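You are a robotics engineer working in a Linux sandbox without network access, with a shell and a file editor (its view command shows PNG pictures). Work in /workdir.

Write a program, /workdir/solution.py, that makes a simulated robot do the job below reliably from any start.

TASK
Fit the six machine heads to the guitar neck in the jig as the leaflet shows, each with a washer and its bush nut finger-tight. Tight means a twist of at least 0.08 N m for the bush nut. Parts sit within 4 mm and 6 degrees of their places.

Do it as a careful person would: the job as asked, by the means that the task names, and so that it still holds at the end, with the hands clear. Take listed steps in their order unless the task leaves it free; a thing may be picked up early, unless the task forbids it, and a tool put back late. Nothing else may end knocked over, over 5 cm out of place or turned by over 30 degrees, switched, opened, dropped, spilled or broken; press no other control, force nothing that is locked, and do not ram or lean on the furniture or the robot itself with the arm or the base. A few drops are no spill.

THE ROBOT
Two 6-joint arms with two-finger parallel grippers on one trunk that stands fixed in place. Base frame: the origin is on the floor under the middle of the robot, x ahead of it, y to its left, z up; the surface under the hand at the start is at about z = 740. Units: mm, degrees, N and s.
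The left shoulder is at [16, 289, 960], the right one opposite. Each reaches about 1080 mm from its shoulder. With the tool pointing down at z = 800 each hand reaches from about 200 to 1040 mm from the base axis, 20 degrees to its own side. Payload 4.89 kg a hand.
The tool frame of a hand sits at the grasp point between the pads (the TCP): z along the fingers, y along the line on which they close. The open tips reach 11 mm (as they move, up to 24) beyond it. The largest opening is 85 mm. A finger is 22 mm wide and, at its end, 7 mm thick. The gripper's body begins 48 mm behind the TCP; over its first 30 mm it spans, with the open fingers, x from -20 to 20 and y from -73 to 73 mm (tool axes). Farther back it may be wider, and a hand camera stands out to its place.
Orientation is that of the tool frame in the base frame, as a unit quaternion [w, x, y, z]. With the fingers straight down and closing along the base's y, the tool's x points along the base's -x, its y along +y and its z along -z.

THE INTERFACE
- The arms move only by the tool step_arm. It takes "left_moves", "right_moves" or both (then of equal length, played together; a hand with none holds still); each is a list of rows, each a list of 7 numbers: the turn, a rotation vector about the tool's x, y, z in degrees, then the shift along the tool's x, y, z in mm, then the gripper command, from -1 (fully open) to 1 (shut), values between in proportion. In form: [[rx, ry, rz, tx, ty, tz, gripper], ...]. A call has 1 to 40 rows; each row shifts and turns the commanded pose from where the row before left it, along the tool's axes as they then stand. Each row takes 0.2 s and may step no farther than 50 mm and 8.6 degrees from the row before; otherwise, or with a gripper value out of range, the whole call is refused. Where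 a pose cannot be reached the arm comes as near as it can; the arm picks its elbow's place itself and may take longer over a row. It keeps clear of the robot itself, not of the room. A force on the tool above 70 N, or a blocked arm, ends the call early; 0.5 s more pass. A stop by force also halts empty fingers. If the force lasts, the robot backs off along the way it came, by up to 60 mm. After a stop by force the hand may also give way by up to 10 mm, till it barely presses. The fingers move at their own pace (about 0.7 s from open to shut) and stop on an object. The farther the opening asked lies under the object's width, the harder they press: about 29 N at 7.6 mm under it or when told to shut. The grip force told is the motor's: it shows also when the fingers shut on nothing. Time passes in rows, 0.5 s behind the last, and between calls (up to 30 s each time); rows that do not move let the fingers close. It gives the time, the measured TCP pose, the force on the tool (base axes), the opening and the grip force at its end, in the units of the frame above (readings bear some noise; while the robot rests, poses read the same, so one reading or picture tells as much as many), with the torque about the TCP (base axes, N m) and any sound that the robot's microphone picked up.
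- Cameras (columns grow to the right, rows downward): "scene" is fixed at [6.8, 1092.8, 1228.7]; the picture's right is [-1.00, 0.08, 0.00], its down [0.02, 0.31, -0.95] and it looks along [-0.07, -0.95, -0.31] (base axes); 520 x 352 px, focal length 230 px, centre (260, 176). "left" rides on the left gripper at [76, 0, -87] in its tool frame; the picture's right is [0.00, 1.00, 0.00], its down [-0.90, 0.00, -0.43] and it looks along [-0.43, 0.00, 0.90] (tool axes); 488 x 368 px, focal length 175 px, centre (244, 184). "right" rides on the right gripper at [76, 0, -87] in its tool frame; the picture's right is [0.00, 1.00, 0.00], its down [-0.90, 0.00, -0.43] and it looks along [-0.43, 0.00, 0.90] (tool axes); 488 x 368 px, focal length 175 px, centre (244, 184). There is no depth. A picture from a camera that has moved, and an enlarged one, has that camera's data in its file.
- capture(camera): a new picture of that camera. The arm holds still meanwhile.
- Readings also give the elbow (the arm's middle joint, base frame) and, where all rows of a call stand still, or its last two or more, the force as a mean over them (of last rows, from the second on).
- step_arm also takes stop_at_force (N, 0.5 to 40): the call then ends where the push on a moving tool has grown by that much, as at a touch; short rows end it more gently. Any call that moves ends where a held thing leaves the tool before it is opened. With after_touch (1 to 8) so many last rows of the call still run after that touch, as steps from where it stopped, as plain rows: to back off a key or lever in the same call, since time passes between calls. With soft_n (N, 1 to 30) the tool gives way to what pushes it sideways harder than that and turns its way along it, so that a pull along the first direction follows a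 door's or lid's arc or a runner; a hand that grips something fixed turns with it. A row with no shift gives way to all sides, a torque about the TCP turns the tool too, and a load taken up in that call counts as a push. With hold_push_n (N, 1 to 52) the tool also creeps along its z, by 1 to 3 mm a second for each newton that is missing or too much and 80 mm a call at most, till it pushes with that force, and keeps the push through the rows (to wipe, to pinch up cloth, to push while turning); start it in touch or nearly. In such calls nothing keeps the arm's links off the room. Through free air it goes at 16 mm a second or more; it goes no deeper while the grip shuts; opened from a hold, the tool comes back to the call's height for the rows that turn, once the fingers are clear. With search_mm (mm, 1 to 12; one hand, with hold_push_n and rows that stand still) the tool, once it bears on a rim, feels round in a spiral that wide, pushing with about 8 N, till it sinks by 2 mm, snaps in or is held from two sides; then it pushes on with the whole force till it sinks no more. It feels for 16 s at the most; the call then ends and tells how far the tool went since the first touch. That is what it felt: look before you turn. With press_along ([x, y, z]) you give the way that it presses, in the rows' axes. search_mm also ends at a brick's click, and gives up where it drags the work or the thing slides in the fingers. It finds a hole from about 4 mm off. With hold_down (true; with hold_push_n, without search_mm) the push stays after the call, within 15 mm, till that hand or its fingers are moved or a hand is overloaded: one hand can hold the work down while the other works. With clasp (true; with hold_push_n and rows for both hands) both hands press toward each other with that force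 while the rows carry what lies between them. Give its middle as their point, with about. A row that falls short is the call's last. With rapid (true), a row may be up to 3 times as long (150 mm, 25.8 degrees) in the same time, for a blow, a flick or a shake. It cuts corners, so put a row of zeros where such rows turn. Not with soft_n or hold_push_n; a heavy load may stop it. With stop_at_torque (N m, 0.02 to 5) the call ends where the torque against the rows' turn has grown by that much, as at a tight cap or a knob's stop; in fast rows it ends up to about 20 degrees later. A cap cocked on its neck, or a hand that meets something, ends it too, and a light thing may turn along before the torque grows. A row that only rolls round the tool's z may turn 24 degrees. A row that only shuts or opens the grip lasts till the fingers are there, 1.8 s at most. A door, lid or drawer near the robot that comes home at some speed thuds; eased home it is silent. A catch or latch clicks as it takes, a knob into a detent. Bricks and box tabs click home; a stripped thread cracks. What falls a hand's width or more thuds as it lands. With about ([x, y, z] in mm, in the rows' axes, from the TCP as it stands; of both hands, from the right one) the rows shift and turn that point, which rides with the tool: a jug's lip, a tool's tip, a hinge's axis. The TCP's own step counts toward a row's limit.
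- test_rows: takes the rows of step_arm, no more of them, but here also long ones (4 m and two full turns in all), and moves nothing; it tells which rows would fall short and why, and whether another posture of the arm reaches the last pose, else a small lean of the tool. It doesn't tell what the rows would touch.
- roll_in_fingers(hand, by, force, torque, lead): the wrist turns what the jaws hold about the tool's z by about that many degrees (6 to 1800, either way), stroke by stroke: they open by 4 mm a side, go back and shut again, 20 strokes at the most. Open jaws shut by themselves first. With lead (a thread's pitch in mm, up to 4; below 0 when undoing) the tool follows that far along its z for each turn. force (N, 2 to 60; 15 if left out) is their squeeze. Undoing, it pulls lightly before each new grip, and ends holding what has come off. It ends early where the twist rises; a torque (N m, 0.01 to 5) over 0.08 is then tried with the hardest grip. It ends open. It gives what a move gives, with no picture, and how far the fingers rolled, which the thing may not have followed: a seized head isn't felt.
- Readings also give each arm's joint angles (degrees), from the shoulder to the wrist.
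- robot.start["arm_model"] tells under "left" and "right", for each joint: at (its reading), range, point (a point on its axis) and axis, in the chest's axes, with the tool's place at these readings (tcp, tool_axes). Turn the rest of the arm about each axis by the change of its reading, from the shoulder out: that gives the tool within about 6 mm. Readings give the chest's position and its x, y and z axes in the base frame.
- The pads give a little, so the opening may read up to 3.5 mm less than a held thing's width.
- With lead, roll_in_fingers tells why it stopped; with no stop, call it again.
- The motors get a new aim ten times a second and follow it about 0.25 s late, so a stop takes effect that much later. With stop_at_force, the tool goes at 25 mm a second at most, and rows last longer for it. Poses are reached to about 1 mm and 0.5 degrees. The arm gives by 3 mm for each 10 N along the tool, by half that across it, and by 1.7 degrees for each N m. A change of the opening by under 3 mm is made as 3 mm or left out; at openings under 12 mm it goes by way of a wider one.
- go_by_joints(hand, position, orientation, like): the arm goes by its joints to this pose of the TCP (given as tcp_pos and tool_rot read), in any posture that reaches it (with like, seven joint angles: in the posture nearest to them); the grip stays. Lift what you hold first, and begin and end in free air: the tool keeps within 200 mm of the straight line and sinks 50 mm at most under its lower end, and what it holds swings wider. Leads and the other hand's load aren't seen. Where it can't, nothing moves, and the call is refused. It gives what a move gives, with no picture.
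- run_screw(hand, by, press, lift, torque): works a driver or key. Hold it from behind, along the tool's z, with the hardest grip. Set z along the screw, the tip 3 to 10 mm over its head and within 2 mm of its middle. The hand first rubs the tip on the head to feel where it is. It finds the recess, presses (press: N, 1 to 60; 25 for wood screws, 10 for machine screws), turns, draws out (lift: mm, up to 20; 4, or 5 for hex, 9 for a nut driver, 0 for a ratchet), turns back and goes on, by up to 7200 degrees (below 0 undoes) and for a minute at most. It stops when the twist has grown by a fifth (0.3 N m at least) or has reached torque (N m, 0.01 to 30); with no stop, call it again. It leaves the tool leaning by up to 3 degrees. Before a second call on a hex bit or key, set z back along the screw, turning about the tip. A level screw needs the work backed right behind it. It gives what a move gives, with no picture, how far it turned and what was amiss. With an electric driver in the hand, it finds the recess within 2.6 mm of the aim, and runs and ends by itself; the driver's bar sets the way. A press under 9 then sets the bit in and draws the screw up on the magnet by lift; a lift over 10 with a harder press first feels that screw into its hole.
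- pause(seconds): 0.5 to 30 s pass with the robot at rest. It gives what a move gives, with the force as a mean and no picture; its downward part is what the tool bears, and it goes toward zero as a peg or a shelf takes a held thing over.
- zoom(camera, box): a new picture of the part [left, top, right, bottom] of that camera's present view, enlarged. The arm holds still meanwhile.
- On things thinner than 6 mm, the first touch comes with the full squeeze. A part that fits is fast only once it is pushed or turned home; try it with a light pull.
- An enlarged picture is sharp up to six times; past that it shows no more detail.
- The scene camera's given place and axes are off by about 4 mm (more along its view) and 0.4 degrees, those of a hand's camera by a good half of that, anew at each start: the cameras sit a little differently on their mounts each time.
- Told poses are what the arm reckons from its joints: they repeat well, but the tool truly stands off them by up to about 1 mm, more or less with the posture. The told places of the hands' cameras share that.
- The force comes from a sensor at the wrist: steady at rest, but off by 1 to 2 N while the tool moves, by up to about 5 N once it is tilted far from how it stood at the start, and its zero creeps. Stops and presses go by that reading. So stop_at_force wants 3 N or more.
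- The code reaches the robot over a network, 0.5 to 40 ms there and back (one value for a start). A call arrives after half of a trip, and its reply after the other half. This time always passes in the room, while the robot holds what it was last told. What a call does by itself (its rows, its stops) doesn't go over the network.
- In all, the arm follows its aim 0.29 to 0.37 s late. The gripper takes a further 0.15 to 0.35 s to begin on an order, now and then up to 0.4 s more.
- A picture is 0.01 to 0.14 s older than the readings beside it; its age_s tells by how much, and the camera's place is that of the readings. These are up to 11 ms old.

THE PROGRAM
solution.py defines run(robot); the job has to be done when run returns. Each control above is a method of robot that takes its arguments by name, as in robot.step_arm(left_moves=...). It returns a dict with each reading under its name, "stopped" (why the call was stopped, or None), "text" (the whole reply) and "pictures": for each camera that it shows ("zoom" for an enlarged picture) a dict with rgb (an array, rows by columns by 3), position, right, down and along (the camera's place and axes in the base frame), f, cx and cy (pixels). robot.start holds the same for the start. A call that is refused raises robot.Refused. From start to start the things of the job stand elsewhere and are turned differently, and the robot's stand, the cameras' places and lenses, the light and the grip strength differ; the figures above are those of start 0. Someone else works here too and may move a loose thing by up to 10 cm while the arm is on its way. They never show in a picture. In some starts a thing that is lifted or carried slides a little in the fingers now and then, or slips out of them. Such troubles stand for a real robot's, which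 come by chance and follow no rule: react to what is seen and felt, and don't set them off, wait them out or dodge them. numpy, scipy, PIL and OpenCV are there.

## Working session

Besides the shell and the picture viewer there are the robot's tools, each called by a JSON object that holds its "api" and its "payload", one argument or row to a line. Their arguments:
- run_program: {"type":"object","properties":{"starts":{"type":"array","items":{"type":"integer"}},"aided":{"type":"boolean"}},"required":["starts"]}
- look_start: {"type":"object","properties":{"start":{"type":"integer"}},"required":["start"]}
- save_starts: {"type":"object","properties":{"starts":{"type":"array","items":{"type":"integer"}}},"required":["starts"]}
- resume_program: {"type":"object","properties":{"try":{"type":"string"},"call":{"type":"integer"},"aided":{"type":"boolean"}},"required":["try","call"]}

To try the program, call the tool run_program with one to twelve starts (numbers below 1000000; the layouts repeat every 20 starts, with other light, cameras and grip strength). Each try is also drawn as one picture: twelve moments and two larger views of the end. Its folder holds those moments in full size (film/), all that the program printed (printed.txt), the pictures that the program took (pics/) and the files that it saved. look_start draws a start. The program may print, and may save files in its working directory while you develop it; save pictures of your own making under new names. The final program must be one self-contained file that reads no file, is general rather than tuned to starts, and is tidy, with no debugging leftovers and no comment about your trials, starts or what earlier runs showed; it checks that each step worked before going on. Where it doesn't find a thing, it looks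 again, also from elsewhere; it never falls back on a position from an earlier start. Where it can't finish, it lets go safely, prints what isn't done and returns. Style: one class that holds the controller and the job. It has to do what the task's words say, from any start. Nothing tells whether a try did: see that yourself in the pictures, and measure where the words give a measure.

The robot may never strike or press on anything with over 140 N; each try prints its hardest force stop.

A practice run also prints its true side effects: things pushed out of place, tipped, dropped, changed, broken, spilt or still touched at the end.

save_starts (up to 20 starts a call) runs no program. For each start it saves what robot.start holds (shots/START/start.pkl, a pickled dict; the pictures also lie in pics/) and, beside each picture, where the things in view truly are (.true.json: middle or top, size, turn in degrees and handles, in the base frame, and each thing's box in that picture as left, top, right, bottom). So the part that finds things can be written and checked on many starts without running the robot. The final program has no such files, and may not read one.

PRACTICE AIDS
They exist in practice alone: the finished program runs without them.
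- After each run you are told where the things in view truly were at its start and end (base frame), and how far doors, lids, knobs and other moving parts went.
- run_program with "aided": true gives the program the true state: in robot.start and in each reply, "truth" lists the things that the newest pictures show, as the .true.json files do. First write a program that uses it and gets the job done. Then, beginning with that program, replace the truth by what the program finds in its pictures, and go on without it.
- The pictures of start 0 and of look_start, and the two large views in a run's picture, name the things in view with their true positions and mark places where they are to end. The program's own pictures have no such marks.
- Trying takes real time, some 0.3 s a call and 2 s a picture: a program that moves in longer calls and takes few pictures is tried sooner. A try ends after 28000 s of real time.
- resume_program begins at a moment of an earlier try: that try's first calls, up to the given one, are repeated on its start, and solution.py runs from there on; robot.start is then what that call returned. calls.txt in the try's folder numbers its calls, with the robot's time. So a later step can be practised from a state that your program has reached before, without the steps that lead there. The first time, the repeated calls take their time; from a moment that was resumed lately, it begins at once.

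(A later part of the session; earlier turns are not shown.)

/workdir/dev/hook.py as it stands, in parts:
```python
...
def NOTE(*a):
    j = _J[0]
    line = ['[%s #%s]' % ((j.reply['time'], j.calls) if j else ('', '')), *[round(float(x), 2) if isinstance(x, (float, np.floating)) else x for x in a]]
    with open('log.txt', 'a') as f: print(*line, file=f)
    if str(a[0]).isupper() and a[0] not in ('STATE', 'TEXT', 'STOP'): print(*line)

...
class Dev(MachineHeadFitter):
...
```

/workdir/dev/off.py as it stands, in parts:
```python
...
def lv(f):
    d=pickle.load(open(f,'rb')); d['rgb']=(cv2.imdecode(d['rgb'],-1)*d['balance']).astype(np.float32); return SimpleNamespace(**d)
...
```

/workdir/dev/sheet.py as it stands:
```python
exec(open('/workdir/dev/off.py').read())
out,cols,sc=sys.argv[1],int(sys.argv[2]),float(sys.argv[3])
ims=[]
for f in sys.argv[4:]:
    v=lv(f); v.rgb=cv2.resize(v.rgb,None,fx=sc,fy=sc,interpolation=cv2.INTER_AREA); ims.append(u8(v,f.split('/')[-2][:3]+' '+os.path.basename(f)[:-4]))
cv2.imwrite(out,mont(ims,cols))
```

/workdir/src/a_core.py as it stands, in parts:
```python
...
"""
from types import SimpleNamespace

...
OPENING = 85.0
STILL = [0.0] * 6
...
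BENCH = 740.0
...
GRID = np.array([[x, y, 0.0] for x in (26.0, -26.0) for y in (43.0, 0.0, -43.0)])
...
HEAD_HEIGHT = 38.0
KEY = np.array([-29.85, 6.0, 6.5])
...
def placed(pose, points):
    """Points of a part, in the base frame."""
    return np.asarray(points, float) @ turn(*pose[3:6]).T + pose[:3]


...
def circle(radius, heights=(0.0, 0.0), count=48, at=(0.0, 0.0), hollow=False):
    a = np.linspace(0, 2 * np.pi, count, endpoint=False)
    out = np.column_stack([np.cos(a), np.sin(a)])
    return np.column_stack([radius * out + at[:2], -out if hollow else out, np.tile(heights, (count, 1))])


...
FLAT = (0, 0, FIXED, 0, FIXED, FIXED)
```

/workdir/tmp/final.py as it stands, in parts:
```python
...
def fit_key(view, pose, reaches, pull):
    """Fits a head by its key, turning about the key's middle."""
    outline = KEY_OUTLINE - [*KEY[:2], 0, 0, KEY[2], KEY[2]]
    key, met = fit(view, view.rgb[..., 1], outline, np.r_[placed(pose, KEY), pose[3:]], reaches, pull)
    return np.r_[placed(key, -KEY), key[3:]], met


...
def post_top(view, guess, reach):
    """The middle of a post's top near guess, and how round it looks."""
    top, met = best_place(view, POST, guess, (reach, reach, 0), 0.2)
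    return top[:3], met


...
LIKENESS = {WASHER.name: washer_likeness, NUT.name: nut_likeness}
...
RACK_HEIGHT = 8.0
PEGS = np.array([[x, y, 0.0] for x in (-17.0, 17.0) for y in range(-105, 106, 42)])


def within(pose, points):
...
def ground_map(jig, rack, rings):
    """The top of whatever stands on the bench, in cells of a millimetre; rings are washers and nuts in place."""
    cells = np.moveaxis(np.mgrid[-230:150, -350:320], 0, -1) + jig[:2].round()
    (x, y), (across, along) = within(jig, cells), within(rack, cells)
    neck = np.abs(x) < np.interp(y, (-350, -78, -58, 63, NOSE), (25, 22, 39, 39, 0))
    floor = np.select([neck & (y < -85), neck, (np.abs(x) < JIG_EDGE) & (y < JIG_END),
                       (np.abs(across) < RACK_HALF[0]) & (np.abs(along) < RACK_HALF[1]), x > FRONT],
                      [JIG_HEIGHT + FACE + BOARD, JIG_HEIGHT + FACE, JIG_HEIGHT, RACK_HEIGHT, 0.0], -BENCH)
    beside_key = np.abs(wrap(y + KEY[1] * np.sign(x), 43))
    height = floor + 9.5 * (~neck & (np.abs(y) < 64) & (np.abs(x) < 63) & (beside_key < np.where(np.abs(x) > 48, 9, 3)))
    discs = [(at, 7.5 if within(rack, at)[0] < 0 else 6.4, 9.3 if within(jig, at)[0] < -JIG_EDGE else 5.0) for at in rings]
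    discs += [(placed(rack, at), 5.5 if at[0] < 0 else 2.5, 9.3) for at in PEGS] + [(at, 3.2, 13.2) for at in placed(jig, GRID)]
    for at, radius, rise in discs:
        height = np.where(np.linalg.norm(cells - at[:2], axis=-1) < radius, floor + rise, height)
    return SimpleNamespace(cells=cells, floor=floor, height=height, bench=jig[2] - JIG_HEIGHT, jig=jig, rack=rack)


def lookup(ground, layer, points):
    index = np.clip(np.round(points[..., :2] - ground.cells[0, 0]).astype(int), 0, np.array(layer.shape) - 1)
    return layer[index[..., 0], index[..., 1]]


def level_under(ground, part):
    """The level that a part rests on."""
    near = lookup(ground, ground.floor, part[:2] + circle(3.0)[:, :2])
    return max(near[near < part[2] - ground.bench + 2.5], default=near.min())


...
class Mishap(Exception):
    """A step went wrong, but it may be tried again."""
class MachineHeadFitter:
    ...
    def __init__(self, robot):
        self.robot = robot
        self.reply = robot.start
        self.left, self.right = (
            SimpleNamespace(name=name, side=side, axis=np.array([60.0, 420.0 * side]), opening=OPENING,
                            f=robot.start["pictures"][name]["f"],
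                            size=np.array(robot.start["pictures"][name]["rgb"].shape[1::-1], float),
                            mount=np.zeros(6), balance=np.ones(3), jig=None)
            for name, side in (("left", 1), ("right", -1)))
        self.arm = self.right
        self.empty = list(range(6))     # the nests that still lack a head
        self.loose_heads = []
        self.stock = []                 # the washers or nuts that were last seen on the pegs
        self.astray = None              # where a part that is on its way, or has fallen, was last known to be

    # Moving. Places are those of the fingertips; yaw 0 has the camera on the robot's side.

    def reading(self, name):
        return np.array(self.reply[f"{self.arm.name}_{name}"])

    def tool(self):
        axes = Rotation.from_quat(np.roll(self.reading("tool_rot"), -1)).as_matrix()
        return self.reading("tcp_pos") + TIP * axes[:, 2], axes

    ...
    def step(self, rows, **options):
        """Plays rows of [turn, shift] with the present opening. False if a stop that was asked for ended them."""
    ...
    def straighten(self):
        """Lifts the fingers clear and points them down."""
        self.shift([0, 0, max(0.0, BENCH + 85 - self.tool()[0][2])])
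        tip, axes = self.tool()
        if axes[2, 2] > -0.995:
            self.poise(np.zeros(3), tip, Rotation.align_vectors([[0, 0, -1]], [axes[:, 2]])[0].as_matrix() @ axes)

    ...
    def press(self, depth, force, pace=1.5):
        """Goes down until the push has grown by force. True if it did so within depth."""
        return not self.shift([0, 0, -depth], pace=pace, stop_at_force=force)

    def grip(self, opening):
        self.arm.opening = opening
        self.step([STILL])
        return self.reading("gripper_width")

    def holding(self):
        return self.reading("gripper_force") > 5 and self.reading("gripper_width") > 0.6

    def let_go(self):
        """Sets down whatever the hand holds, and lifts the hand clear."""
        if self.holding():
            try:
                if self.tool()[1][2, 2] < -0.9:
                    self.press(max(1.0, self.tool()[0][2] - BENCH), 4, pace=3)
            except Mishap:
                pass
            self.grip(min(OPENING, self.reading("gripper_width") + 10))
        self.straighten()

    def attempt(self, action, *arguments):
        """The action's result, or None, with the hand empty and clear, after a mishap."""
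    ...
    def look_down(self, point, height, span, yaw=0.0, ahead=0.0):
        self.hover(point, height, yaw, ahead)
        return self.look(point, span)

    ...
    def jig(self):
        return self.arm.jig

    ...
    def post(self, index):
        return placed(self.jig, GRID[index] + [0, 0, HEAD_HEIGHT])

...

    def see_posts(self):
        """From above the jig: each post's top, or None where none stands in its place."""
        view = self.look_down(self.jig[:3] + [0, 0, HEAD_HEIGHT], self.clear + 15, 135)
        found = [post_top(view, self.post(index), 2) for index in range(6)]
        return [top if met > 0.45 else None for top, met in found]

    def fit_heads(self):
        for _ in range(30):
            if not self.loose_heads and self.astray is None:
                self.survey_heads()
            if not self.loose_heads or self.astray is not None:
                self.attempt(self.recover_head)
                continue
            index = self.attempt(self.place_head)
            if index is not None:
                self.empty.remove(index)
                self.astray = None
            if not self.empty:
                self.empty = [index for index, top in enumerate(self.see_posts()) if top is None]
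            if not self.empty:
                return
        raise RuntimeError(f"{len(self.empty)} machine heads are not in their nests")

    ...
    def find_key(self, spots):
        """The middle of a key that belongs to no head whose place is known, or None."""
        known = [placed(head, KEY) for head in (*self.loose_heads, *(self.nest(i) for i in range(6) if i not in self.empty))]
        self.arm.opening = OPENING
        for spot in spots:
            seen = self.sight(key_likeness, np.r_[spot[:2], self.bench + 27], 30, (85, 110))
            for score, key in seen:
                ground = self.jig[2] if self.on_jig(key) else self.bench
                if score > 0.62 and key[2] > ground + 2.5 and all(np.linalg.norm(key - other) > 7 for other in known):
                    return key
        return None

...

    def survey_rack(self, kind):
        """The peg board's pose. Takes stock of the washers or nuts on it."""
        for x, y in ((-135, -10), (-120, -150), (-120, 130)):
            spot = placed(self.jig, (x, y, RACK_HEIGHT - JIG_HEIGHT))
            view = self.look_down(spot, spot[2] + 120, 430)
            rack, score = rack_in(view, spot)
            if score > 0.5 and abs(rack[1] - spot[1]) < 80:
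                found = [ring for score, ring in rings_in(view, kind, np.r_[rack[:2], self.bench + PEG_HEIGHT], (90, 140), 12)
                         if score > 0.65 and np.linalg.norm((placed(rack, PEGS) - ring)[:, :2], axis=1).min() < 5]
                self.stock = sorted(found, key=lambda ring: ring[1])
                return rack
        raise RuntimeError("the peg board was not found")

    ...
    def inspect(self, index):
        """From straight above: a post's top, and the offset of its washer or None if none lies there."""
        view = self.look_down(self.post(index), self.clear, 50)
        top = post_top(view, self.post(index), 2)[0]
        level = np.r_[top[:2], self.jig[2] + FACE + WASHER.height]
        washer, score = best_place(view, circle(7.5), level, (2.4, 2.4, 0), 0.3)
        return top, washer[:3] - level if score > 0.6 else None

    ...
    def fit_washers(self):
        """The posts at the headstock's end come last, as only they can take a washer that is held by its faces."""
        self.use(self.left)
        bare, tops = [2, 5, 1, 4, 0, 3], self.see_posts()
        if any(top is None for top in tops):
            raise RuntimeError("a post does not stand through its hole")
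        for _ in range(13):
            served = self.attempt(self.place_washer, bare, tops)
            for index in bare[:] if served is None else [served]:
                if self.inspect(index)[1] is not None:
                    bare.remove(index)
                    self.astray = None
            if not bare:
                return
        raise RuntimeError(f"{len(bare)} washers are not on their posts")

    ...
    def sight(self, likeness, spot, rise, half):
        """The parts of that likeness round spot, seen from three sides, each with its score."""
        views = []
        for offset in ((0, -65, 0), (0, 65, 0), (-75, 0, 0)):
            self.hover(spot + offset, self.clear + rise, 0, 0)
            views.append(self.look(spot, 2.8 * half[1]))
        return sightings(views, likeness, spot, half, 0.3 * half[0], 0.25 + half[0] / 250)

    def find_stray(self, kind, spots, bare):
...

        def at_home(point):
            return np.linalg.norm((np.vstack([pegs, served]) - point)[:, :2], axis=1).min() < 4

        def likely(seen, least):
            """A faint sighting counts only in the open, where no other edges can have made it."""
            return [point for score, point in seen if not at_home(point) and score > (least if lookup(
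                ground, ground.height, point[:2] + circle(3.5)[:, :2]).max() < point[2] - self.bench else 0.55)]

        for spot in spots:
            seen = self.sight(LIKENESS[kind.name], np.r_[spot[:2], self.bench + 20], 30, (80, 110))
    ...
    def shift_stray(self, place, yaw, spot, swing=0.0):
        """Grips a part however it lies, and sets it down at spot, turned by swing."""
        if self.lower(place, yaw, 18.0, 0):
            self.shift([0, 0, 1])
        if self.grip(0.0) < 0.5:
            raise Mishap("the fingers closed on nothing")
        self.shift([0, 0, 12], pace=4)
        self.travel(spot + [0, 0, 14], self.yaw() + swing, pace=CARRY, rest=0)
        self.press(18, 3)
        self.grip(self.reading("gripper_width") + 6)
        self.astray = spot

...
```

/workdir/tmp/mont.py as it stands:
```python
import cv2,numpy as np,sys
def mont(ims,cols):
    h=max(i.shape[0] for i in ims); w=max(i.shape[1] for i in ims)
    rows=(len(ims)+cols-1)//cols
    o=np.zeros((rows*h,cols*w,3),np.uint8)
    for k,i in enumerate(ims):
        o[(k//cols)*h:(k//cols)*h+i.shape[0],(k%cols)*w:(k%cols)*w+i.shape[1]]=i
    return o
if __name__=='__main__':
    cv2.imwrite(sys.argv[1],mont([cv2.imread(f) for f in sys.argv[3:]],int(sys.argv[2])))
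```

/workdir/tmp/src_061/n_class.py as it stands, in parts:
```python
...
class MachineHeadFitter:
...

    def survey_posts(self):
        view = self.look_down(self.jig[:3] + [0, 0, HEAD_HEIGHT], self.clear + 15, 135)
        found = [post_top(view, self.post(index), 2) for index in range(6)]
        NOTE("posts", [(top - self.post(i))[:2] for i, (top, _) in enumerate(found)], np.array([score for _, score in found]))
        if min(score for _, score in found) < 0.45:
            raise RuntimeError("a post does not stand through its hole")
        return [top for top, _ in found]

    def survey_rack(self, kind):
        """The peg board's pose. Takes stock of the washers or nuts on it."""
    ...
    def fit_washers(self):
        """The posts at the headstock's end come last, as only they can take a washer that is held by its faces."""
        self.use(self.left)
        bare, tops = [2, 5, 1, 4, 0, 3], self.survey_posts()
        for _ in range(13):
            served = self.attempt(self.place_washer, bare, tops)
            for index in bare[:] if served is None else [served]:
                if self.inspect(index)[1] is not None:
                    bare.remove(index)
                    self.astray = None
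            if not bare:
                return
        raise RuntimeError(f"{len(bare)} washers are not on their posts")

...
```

```bash
cd /workdir && sed -n '/#432/,/#458/p' runs/065_start43/log.txt | cut -c1-330; sed -n '/#478/,/#502/p' runs/065_start40/log.txt | cut -c1-330;  sed -n '/#490/,/#518/p' runs/061_start38/log.txt | cut -c1-330; grep -h "TEXT roll_in" runs/06[15]_*/log.txt | cut -d']' -f2- | cut -c1-200 | sort | uniq -c | sort -rn | head -40; cat > tmp/q.py <<'E'
exec(open('/workdir/dev/off.py').read())
for s in (56,40,41,42,43):
    f=sorted(glob.glob('/workdir/runs/065_start%d/v*_see_posts.pkl'%s))[0]; v=lv(f); j=v.jig
    out=[]
    for i in range(6):
        nest=np.r_[placed(j,GRID[i]),j[3]+(180 if GRID[i,0]>0 else 0),0,0]
        p,m=fit_key(v,nest,(3,1.5,.8),FLAT); out.append((round(m,2),round(np.linalg.norm(placed(p,KEY)-placed(nest,KEY)),1)))
    print(s,[(float(a),float(b)) for a,b in out])
E
python tmp/q.py; python dev/sheet.py tmp/s1.png 3 1 runs/065_start41/v105_see_posts.pkl runs/065_start43/v452_see_nut.pkl runs/065_start43/v458_see_nut.pkl
```

```text
[964.1 #432] nut 4 35.02 0.85
[1055.5 #451] TEXT roll_in_fingers fingers rolled: 720.0 | strokes: 6
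[1107.0 #452] nut 4 30.52 0.58
[1112.0 #457] STOP roll_in_fingers the twist at the wrist rose to the torque asked for
[1112.0 #457] TEXT roll_in_fingers fingers rolled: 641.0 | strokes: 12
[1193.8 #458] nut 4 30.45 0.6
[1013.6 #478] nut 5 34.88 0.82
[1071.9 #496] TEXT roll_in_fingers fingers rolled: 720.0 | strokes: 6
[1123.3 #497] nut 5 30.68 0.65
[1127.7 #501] STOP roll_in_fingers the twist at the wrist rose to the torque asked for
[1127.7 #501] TEXT roll_in_fingers fingers rolled: 109.0 | strokes: 3
[1143.8 #502] nut 5 30.6 0.62
[1024.8 #490] nut 5 34.88 0.83
[1087.9 #507] strokes 27.4 [-0.6 -0.1 -0.1 -0.  -0.6 -0.2 -0.6 -0.2 -0.6 -0.1 -0.6 -0.1 -0.5  0.9] [-0.39 -0.44  0.9 ]
[1087.9 #508] TEXT roll_in_fingers fingers rolled: 720.0 | strokes: 6
[1140.0 #509] nut 5 30.75 0.65
[1149.2 #516] strokes 27.22 [-0.1 -0.1] [-0.08  0.02 -0.1 ]
[1149.2 #517] STOP roll_in_fingers the twist at the wrist rose to the torque asked for
[1149.2 #517] TEXT roll_in_fingers fingers rolled: 471.0 | strokes: 9
[1220.2 #518] nut 5 30.45 0.59
      4  TEXT roll_in_fingers fingers rolled: 720.0 | strokes: 6
      3  TEXT roll_in_fingers fingers rolled: 109.0 | strokes: 3
      3  TEXT roll_in_fingers fingers rolled: 107.0 | strokes: 3
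      3  TEXT roll_in_fingers fingers rolled: 106.0 | strokes: 3
      2  TEXT roll_in_fingers fingers rolled: 82.0 | strokes: 3
      2  TEXT roll_in_fingers fingers rolled: 183.0 | strokes: 4
      2  TEXT roll_in_fingers fingers rolled: 182.0 | strokes: 4
      2  TEXT roll_in_fingers fingers rolled: 128.0 | strokes: 3
      2  TEXT roll_in_fingers fingers rolled: 125.0 | strokes: 3
      2  TEXT roll_in_fingers fingers rolled: 121.0 | strokes: 3
      1  TEXT roll_in_fingers fingers rolled: 81.0 | strokes: 3
      1  TEXT roll_in_fingers fingers rolled: 77.0 | strokes: 3
      1  TEXT roll_in_fingers fingers rolled: 641.0 | strokes: 12
      1  TEXT roll_in_fingers fingers rolled: 471.0 | strokes: 9
      1  TEXT roll_in_fingers fingers rolled: 46.0 | strokes: 2
      1  TEXT roll_in_fingers fingers rolled: 26.0 | strokes: 2
      1  TEXT roll_in_fingers fingers rolled: 232.0 | strokes: 4
      1  TEXT roll_in_fingers fingers rolled: 197.0 | strokes: 3
      1  TEXT roll_in_fingers fingers rolled: 190.0 | strokes: 4
      1  TEXT roll_in_fingers fingers rolled: 180.0 | strokes: 3
      1  TEXT roll_in_fingers fingers rolled: 177.0 | strokes: 3
      1  TEXT roll_in_fingers fingers rolled: 171.0 | strokes: 3
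      1  TEXT roll_in_fingers fingers rolled: 156.0 | strokes: 3
      1  TEXT roll_in_fingers fingers rolled: 152.0 | strokes: 5
      1  TEXT roll_in_fingers fingers rolled: 151.0 | strokes: 6
      1  TEXT roll_in_fingers fingers rolled: 132.0 | strokes: 3
      1  TEXT roll_in_fingers fingers rolled: 130.0 | strokes: 4
      1  TEXT roll_in_fingers fingers rolled: 130.0 | strokes: 3
      1  TEXT roll_in_fingers fingers rolled: 127.0 | strokes: 3
      1  TEXT roll_in_fingers fingers rolled: 126.0 | strokes: 3
      1  TEXT roll_in_fingers fingers rolled: 108.0 | strokes: 3
56 [(0.98, 0.4), (1.0, 0.5), (0.93, 0.5), (0.0, 0.0), (0.0, 0.0), (0.0, 0.0)]
40 [(0.98, 0.1), (0.95, 0.4), (1.0, 0.3), (0.0, 0.0), (0.0, 0.0), (0.0, 0.0)]
41 [(0.88, 0.5), (0.98, 0.8), (0.97, 0.5), (0.0, 0.0), (0.0, 0.0), (0.0, 0.0)]
42 [(1.0, 0.5), (0.98, 0.8), (1.0, 0.4), (0.0, 0.0), (0.0, 0.0), (0.0, 0.0)]
43 [(0.88, 1.2), (0.9, 0.5), (0.93, 0.7), (0.0, 0.0), (0.0, 0.0), (0.0, 0.0)]
```

View /workdir/tmp/s1.png

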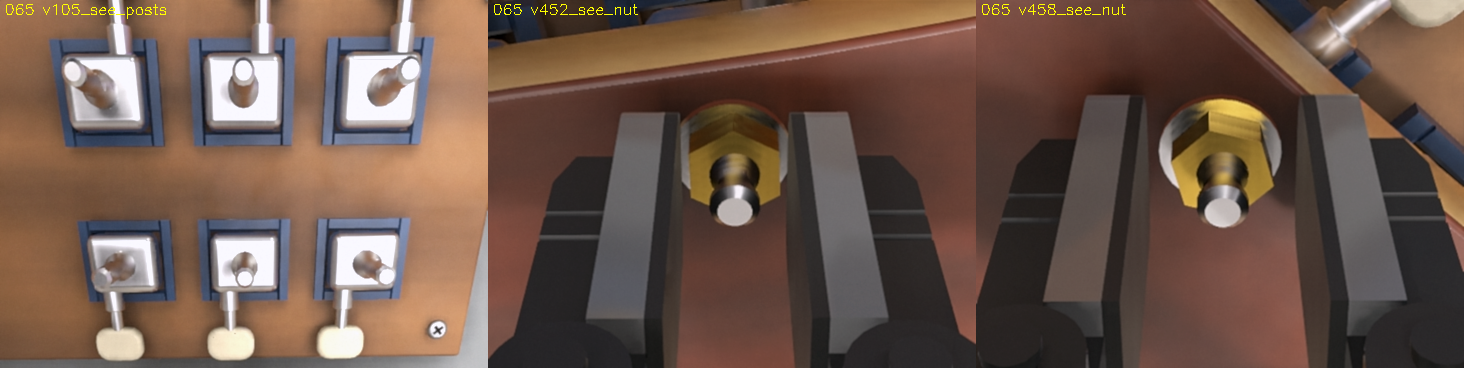

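```bash
cd /workdir && python - <<'E'
p='/workdir/src/n_class.py'; s=open(p).read()
def rep(a,b):
    global s
    assert s.count(a)==1,(s.count(a),a); s=s.replace(a,b)
rep('''        return self.reading("gripper_force") > 5 and self.reading("gripper_width") > 0.6
''','''        return self.reading("gripper_width") > self.arm.opening + 0.6
''')
rep('''        if self.holding():
            try:
                if self.tool()[1][2, 2] < -0.9:
                    self.press(max(1.0, self.tool()[0][2] - BENCH), 4, pace=3)
            except Mishap:
                pass
            self.grip(min(OPENING, self.reading("gripper_width") + 10))
        self.straighten()
''','''        with suppress(Mishap):
            self.step([STILL])
            if self.holding() and self.tool()[1][2, 2] < -0.9:
                self.press(max(1.0, self.tool()[0][2] - BENCH), 4, pace=3)
        if self.holding():
            self.grip(min(OPENING, self.reading("gripper_width") + 10))
        self.straighten()
''')
a=s.index('    def see_posts'); b=s.index('    def fit_heads')
s=s[:a]+'''    def empty_nests(self):
        """From above the jig: the nests in which no head stands."""
        view = self.look_down(self.jig[:3], self.clear + 15, 215)
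        fits = [(self.nest(index), *fit_key(view, self.nest(index), (3, 1.5, 0.8), FLAT)) for index in range(6)]
        NOTE("nests", [(round(float(met), 2), round(float(np.linalg.norm(placed(seen, KEY) - placed(nest, KEY))), 1)) for nest, seen, met in fits])
        return [index for index, (nest, seen, met) in enumerate(fits)
                if met < 0.5 or np.linalg.norm(placed(seen, KEY) - placed(nest, KEY)) > 2.8]

'''+s[b:]
rep("                self.empty = [index for index, top in enumerate(self.see_posts()) if top is None]\n","                self.empty = self.empty_nests()\n")
rep('''        bare, tops = [2, 5, 1, 4, 0, 3], self.see_posts()
        if any(top is None for top in tops):
            raise RuntimeError("a post does not stand through its hole")
''','''        bare, tops = [2, 5, 1, 4, 0, 3], self.survey_posts()
''')
rep('''    def survey_rack(self, kind):''','''    def survey_posts(self):
        view = self.look_down(self.jig[:3] + [0, 0, HEAD_HEIGHT], self.clear + 15, 135)
        found = [post_top(view, self.post(index), 2) for index in range(6)]
        NOTE("posts", np.array([(top - self.post(i))[:2] for i, (top, _) in enumerate(found)]).ravel(), np.array([score for _, score in found]))
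        if min(met for _, met in found) < 0.4:
            raise RuntimeError("a post does not stand through its hole")
        return [top for top, _ in found]

    def survey_rack(self, kind):''')
a=s.index('        def at_home(point):'); b=s.index('        for spot in spots:\n            seen = self.sight(LIKENESS')
s=s[:a]+'''        def at_home(point):
            return np.linalg.norm((np.vstack([pegs, served]) - point)[:, :2], axis=1).min() < 4

        def likely(seen, least):
            """A sighting counts for less by a fixture, whose edges may have made it, or where the fingers found nothing."""
            return [point for score, point in seen if not at_home(point) and score > least + 0.12 * by_fixture(ground, point)
                    + 0.08 * sum(np.linalg.norm(point - miss) < 4 for miss in self.misses)]

'''+s[b:]
rep('''        if self.grip(0.0) < 0.5:
            raise Mishap("the fingers closed on nothing")''','''        if self.grip(0.0) < 0.5:
            self.misses.append(self.astray)
            raise Mishap("the fingers closed on nothing")''')
rep('''was last known to be
''','''was last known to be
        self.misses = []                # where a fallen part was seen, but the fingers closed on nothing
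''')
open(p,'w').write(s)
p='/workdir/src/a_core.py'; s=open(p).read()
rep("from types import","from contextlib import suppress\nfrom types import")
open(p,'w').write(s)
p='/workdir/src/f_ground.py'; s=open(p).read()
rep("range(-105, 106, 42)])\n","range(-105, 106, 42)])\nSCREWS = np.array([[x, y, 0.0] for x in (-53.3, 53.3) for y in (76.5, -236.0)])     # in the jig's top\n")
rep('''    discs += [(placed(rack, at), 5.5 if at[0] < 0 else 2.5, 9.3) for at in PEGS] + [(at, 3.2, 13.2) for at in placed(jig, GRID)]
''','''    discs += [(placed(rack, at), 5.5 if at[0] < 0 else 2.5, 9.3) for at in PEGS]
    discs += [(at, 3.2, 13.2) for at in placed(jig, GRID)] + [(at, 3.5, 1.5) for at in placed(jig, SCREWS)]
''')
rep('''def level_under(ground, part):''','''def by_fixture(ground, point):
    """True if point lies at a peg, post, key or screw, or inside the neck."""
    floor, height = (lookup(ground, layer, point[:2] + circle(3.5)[:, :2]) for layer in (ground.floor, ground.height))
    rise = point[2] - ground.bench
    return bool(np.any((height > floor) & (np.abs(height - rise) < 10) | (floor > rise + 10)))


def level_under(ground, part):''')
open(p,'w').write(s)
E
cat > dev/x5.py <<'E'

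LIMIT = 260
def run(robot):
    j = Dev(robot, '/workdir/runs/065_start56/state_fit_neck.pkl'); j.misses = []
    j.arm = j.left; j.arm.opening = OPENING
    NOTE('FORCE', j.reading('gripper_force'), j.reading('gripper_width'))
    j.step([STILL]); NOTE('NESTS', j.empty_nests())
    tops = j.survey_posts(); bare = [1, 4, 0, 3]; j.stock = []; j.astray = j.post(1)
    for _ in range(4):
        served = j.attempt(j.place_washer, bare, tops)
        if served is not None:
            NOTE('PLACED', served, j.inspect(served)); break
E
python mkfinal.py tmp/final.py; ./mk.sh dev/x5.py
```

```text
unused: ['__init__']
free in search {'outline', 'view', 'field'}
free in pattern {'kind'}
free in room {'along', 'across'}
1718 lines; longest 129
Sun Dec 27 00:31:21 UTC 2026
```

{"api": "resume_program", "payload": {
  "try": "065_start56",
  "call": 194
}}

```text
start 56: the program crashed; ended at 450 s after 87 calls; force stops 0; side effects: none; picture: runs/066_start56/film.png
truly, at the start (base frame, mm): guitar neck middle [781.0, -99.0, 779.0], turned -90.0 degrees; machine head middle [478.0, -79.0, 759.0], turned 71.0 degrees; washer middle [459.0, 196.0, 757.0], turned -94.0 degrees; machine head middle [486.0, -157.0, 759.0], turned 99.0 degrees; washer middle [456.0, 154.0, 757.0], turned -94.0 degrees; machine head middle [499.0, -299.0, 759.0], turned 144.0 degrees; washer middle [453.0, 112.0, 757.0], turned -94.0 degrees; machine head middle [431.0, -290.0, 759.0], turned 66.0 degrees; washer middle [450.0, 70.0, 757.0], turned -94.0 degrees; machine head middle [448.0, -427.0, 759.0], turned 166.0 degrees; washer middle [447.0, 28.0, 757.0], turned -94.0 degrees; machine head middle [504.0, -383.0, 759.0], turned -5.0 degrees; washer middle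 [444.0, -14.0, 757.0], turned -94.0 degrees; bush nut middle [493.0, 193.0, 753.0], turned -94.0 degrees; bush nut middle [490.0, 151.0, 753.0], turned -94.0 degrees; bush nut middle [487.0, 109.0, 753.0], turned -94.0 degrees
truly, at the end (base frame, mm): guitar neck middle [597.0, -130.0, 777.0], turned -90.0 degrees; machine head middle [558.0, 108.0, 771.0], turned 90.0 degrees; washer middle [459.0, 196.0, 757.0], turned -94.0 degrees; machine head middle [558.0, 151.0, 771.0], turned 90.0 degrees; washer middle [456.0, 154.0, 757.0], turned -94.0 degrees; washer middle [453.0, 112.0, 757.0], turned -94.0 degrees; washer middle [530.0, 138.0, 747.0], turned -56.0 degrees; machine head middle [636.0, 62.0, 771.0], turned -90.0 degrees; washer middle [571.0, 63.0, 778.0], turned -96.0 degrees; bush nut middle [493.0, 193.0, 753.0], turned -94.0 degrees; bush nut middle [490.0, 151.0, 753.0], turned -94.0 degrees; bush nut middle [487.0, 109.0, 753.0], turned -94.0 degrees; bush nut middle [484.0, 68.0, 753.0], turned -94.0 degrees; bush nut middle [481.0, 26.0, 753.0], turned -94.0 degrees; bush nut middle [478.0, -16.0, 753.0], turned -94.0 degrees; peg board middle [469.0, 90.0, 749.0], turned -94.0 degrees
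[337.1 #131] FORCE 0.2 85.2
[340.3 #134] NESTS [4]
[449.9 #218] STRAY washer [-67.32  31.52  -5.25] 0.0
Traceback (most recent call last):
  File "solution.py", line 1818, in run
    served = j.attempt(j.place_washer, bare, tops)
  File "solution.py", line 767, in attempt
    return action(*arguments)
  File "solution.py", line 1291, in place_washer
    point = self.recover(WASHER, bare)
  File "solution.py", line 1731, in recover
    self.drag(stray, *way_out(ground, level, stray, max(kind.height, 4)), 4, slack=9)
                      ~~~~~~~^^^^^^^^^^^^^^^^^^^^^^^^^^^^^^^^^^^^^^^^^^^
  File "solution.py", line 584, in way_out
    return best_stroke([(np.linalg.norm(offset) / 4 - lookup(ground, room, path).mean(), path[-1] - part, offset, yaw)
  File "solution.py", line 563, in best_stroke
    raise RuntimeError("a fallen part lies where the fingers cannot get at it")
RuntimeError: a fallen part lies where the fingers cannot get at it
```

```bash
cd /workdir && R=$(ls -d runs/066*) && cat $R/log.txt | sed 's/array//g' | cut -c1-250
```

```text
[337.1 #131] FORCE 0.2 85.2
[340.3 #134] nests [(0.91, 0.1), (0.84, 0.4), (0.81, 0.2), (0.5, 1.5), (0.47, 1.6), (0.5, 1.6)]
[340.3 #134] NESTS [4]
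[341.8 #136] posts [-0.4   0.25 -0.45  0.45 -0.4  -0.05  0.05 -0.1   0.15 -0.1   0.05  0.1 ] [0.78 0.97 0.78 0.95 0.96 0.82]
[344.4 #138] rack [-128.49  -16.86   -4.     -4.     -0.      0.  ] 0.74 washer 3
[346.2 #140] rack [-128.51  -16.91   -4.     -4.     -0.      0.  ] 0.74 washer 3
[353.7 #146] sighted [(0.52, ([-25. ,  -0.2,  25.8])), (0.51, ([25.5, 42.6, 27. ])), (0.46, ([-12.1, -82.9,  25.8])), (0.45, ([-25.2,  43.9,  25. ]))]
[362.2 #152] close [(0.38, ([-25.7,  -0.4,  28. ]))]
[369.4 #158] close [(0.37, ([26.1, 42.8, 28.5])), (0.05, ([45.5, 22.8, 26.5]))]
[377.0 #164] close [(0.21, ([-14.8, -98. ,  19.8]))]
[384.3 #170] sighted [(0.52, ([26.8, 42.4, 25. ])), (0.51, ([-52.9,  76.1,   2.2])), (0.48, ([-25.8,  42.2,  26.2])), (0.43, ([-29.1, -67.1, -10. ]))]
[393.3 #176] close [(0.38, ([25.6, 42.9, 28. ])), (0.24, ([46.5, 32.3, 19. ]))]
[400.1 #182] close [(0.36, ([-25.6,  43.3,  28.2]))]
[407.8 #188] sighted [(0.54, ([26.8,  0.5, 26.5])), (0.49, ([ 31.6,  56.1, -12. ])), (0.44, ([53.2, 77. ,  1.8])), (0.43, ([57.5, 33.9,  7.2]))]
[417.7 #194] close [(0.36, ([25.6,  0.3, 28.8])), (0.21, ([ 45.6, -13.5,  27.2]))]
[424.8 #200] close [(0.36, ([25.7, 43.1, 28.8])), (0.26, ([46.4, 32.2, 19.8])), (0.05, ([45.9, 23. , 25.5]))]
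[432.4 #206] close [(0.34, ([27.3, -0.1, 25.5])), (0.26, ([39.4, 16.6, 19.5])), (0.25, ([39.8, -0.6, 23.8]))]
[439.9 #212] sighted [(0.72, ([-67.7,  31.4,  -5.5])), (0.48, ([-52.9,  76.4,   0.8])), (0.47, ([-64. ,   5.5,   3.8])), (0.45, ([-64.5, -36.2,   5.2]))]
[449.9 #218] close [(0.52, ([-67.3,  31.5,  -5.2])), (0.35, ([-48.4,  11.4,  -5.5])), (0.31, ([-57.9,  50.8,  -7. ]))]
[449.9 #218] STRAY washer [-67.32  31.52  -5.25] 0.0
```

```bash
cd /workdir && wc -l src/*.py && cat mk.sh && cat dev/x5.py && cat src/e_strays.py
```

```text
  205 src/a_core.py
   70 src/b_heads.py
   59 src/c_rings.py
   27 src/d_neck.py
   64 src/e_strays.py
  170 src/f_ground.py
 1159 src/n_class.py
 1754 total
#!/bin/bash
cd /workdir; cat src/[a-x]_*.py dev/hook.py dev/truth.py $1 > solution.py; python3 -c "import ast;ast.parse(open('solution.py').read())"; date

LIMIT = 260
def run(robot):
    j = Dev(robot, '/workdir/runs/065_start56/state_fit_neck.pkl'); j.misses = []
    j.arm = j.left; j.arm.opening = OPENING
    NOTE('FORCE', j.reading('gripper_force'), j.reading('gripper_width'))
    j.step([STILL]); NOTE('NESTS', j.empty_nests())
    tops = j.survey_posts(); bare = [1, 4, 0, 3]; j.stock = []; j.astray = j.post(1)
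    for _ in range(4):
        served = j.attempt(j.place_washer, bare, tops)
        if served is not None:
            NOTE('PLACED', served, j.inspect(served)); break


# Washers and nuts that have fallen, and may lie or lean anyhow.

def from_above(view, middle, half, step):
    """The view as a camera at the same place would see it that looked straight down."""
    rgb, cells = plan(view, view.rgb, middle, half, step)
    return SimpleNamespace(rgb=rgb, place=view.place, axes=np.array([[0.0, 1, 0], [1, 0, 0], [0, 0, -1]]),
                           f=(view.place[2] - middle[2]) / step, centre=(view.place - cells[0, 0])[[1, 0]] / step)


def washer_likeness(rgb, step):
    """For each cell, how well two concentric ellipses of a washer's size follow the edges round it."""
    field = edge_field(rgb)
    size, best = int(10 / step), 0
    around = np.exp(2j * np.pi * np.arange(40) / 40)
    shapes = [(scale, 1.0, 0) for scale in (0.93, 1.0, 1.07, 1.14)]
    shapes += [(1.0, ratio, way) for ratio in (0.86, 0.72, 0.58, 0.44, 0.3) for way in range(0, 180, 15)]
    for scale, ratio, way in shapes:
        spin = np.exp(1j * np.radians(way))
        out = (ratio * around.real + 1j * around.imag) * spin
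        kernel = np.zeros((2 * size + 1, 2 * size + 1), complex)
        for radius in WASHER.radii:
            at = (around.real + 1j * ratio * around.imag) * spin * radius * scale / step + size * (1 + 1j)
            np.add.at(kernel, (at.real.round().astype(int), at.imag.round().astype(int)), (out / abs(out)) ** 2 / 80)
        score = sum(cv2.filter2D(part(field).astype(np.float32), -1, part(kernel)) for part in (np.real, np.imag))
        best = np.maximum(best, score - 0.15 * (1 - ratio))
    return best


def brass(rgb):
    red, green, blue = np.moveaxis(rgb + 8, -1, 0)
    return np.log(green / blue) - 2 * np.maximum(np.log(red / green), 0.05)


def nut_likeness(rgb, step):
    """For each cell, how much of a nut-sized patch round it is brass."""
    mask = np.clip(np.nan_to_num(brass(rgb)) / 0.15, 0, 1).astype(np.float32)
    return 1.5 * cv2.GaussianBlur(mask, (0, 0), 3.5 / step)


def sightings(views, likeness, middle, half, depth, step):
    """Points round middle on which the views agree, each with its score; the likeliest first."""
    views = [from_above(view, middle, half, step) for view in views]
    maps = [likeness(view.rgb, step).astype(np.float32) for view in views]
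    found = []
    for view, image in zip(views, maps):
        peaks = np.argwhere((image == ndimage.maximum_filter(image, int(8 / step))) & (image > 0.4))
        for ray in rays(view, peaks[:, ::-1]):
            line = view.place + np.outer((middle[2] + np.arange(-depth, depth, 0.25) - view.place[2]) / ray[2], ray)
            scores = np.nan_to_num([sample(*pair, line) for pair in zip(views, maps)]).mean(0)
            found.append((scores.max(), line[scores.argmax()]))
    found.sort(key=lambda pair: -pair[0])
    return [pair for i, pair in enumerate(found) if all(np.linalg.norm((pair[1] - other)[:2]) > 6 for _, other in found[:i])]


# A nut's three ways of resting, from the ground under its head; on its side, the sleeve points along -x.
RESTS = {
    "upright": (NUT.outline + [0, 0, 0, 0, NUT.height, NUT.height], NUT.yaws),
    "upside down": (np.vstack([hexagon(5.5, (4.4, 4.4)), circle(4.0, (9.5, 9.5), 24), circle(3.1, (9.5, 9.5), 24)]), NUT.yaws),
    "on its side": (np.vstack([rectangle((2.2, 3.2), (11, 11)), rectangle((2.2, 6.35), (5.5, 5.5))[16:],
                               rectangle((2.55, 4.0), (5.5, 5.5), (-4.75, 0))[16:],
                               rectangle((2.55, 4.0), (8.5, 8.5), (-4.75, 0))[8:16]]), range(0, 360, 6))}
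LIKENESS = {WASHER.name: washer_likeness, NUT.name: nut_likeness}
```

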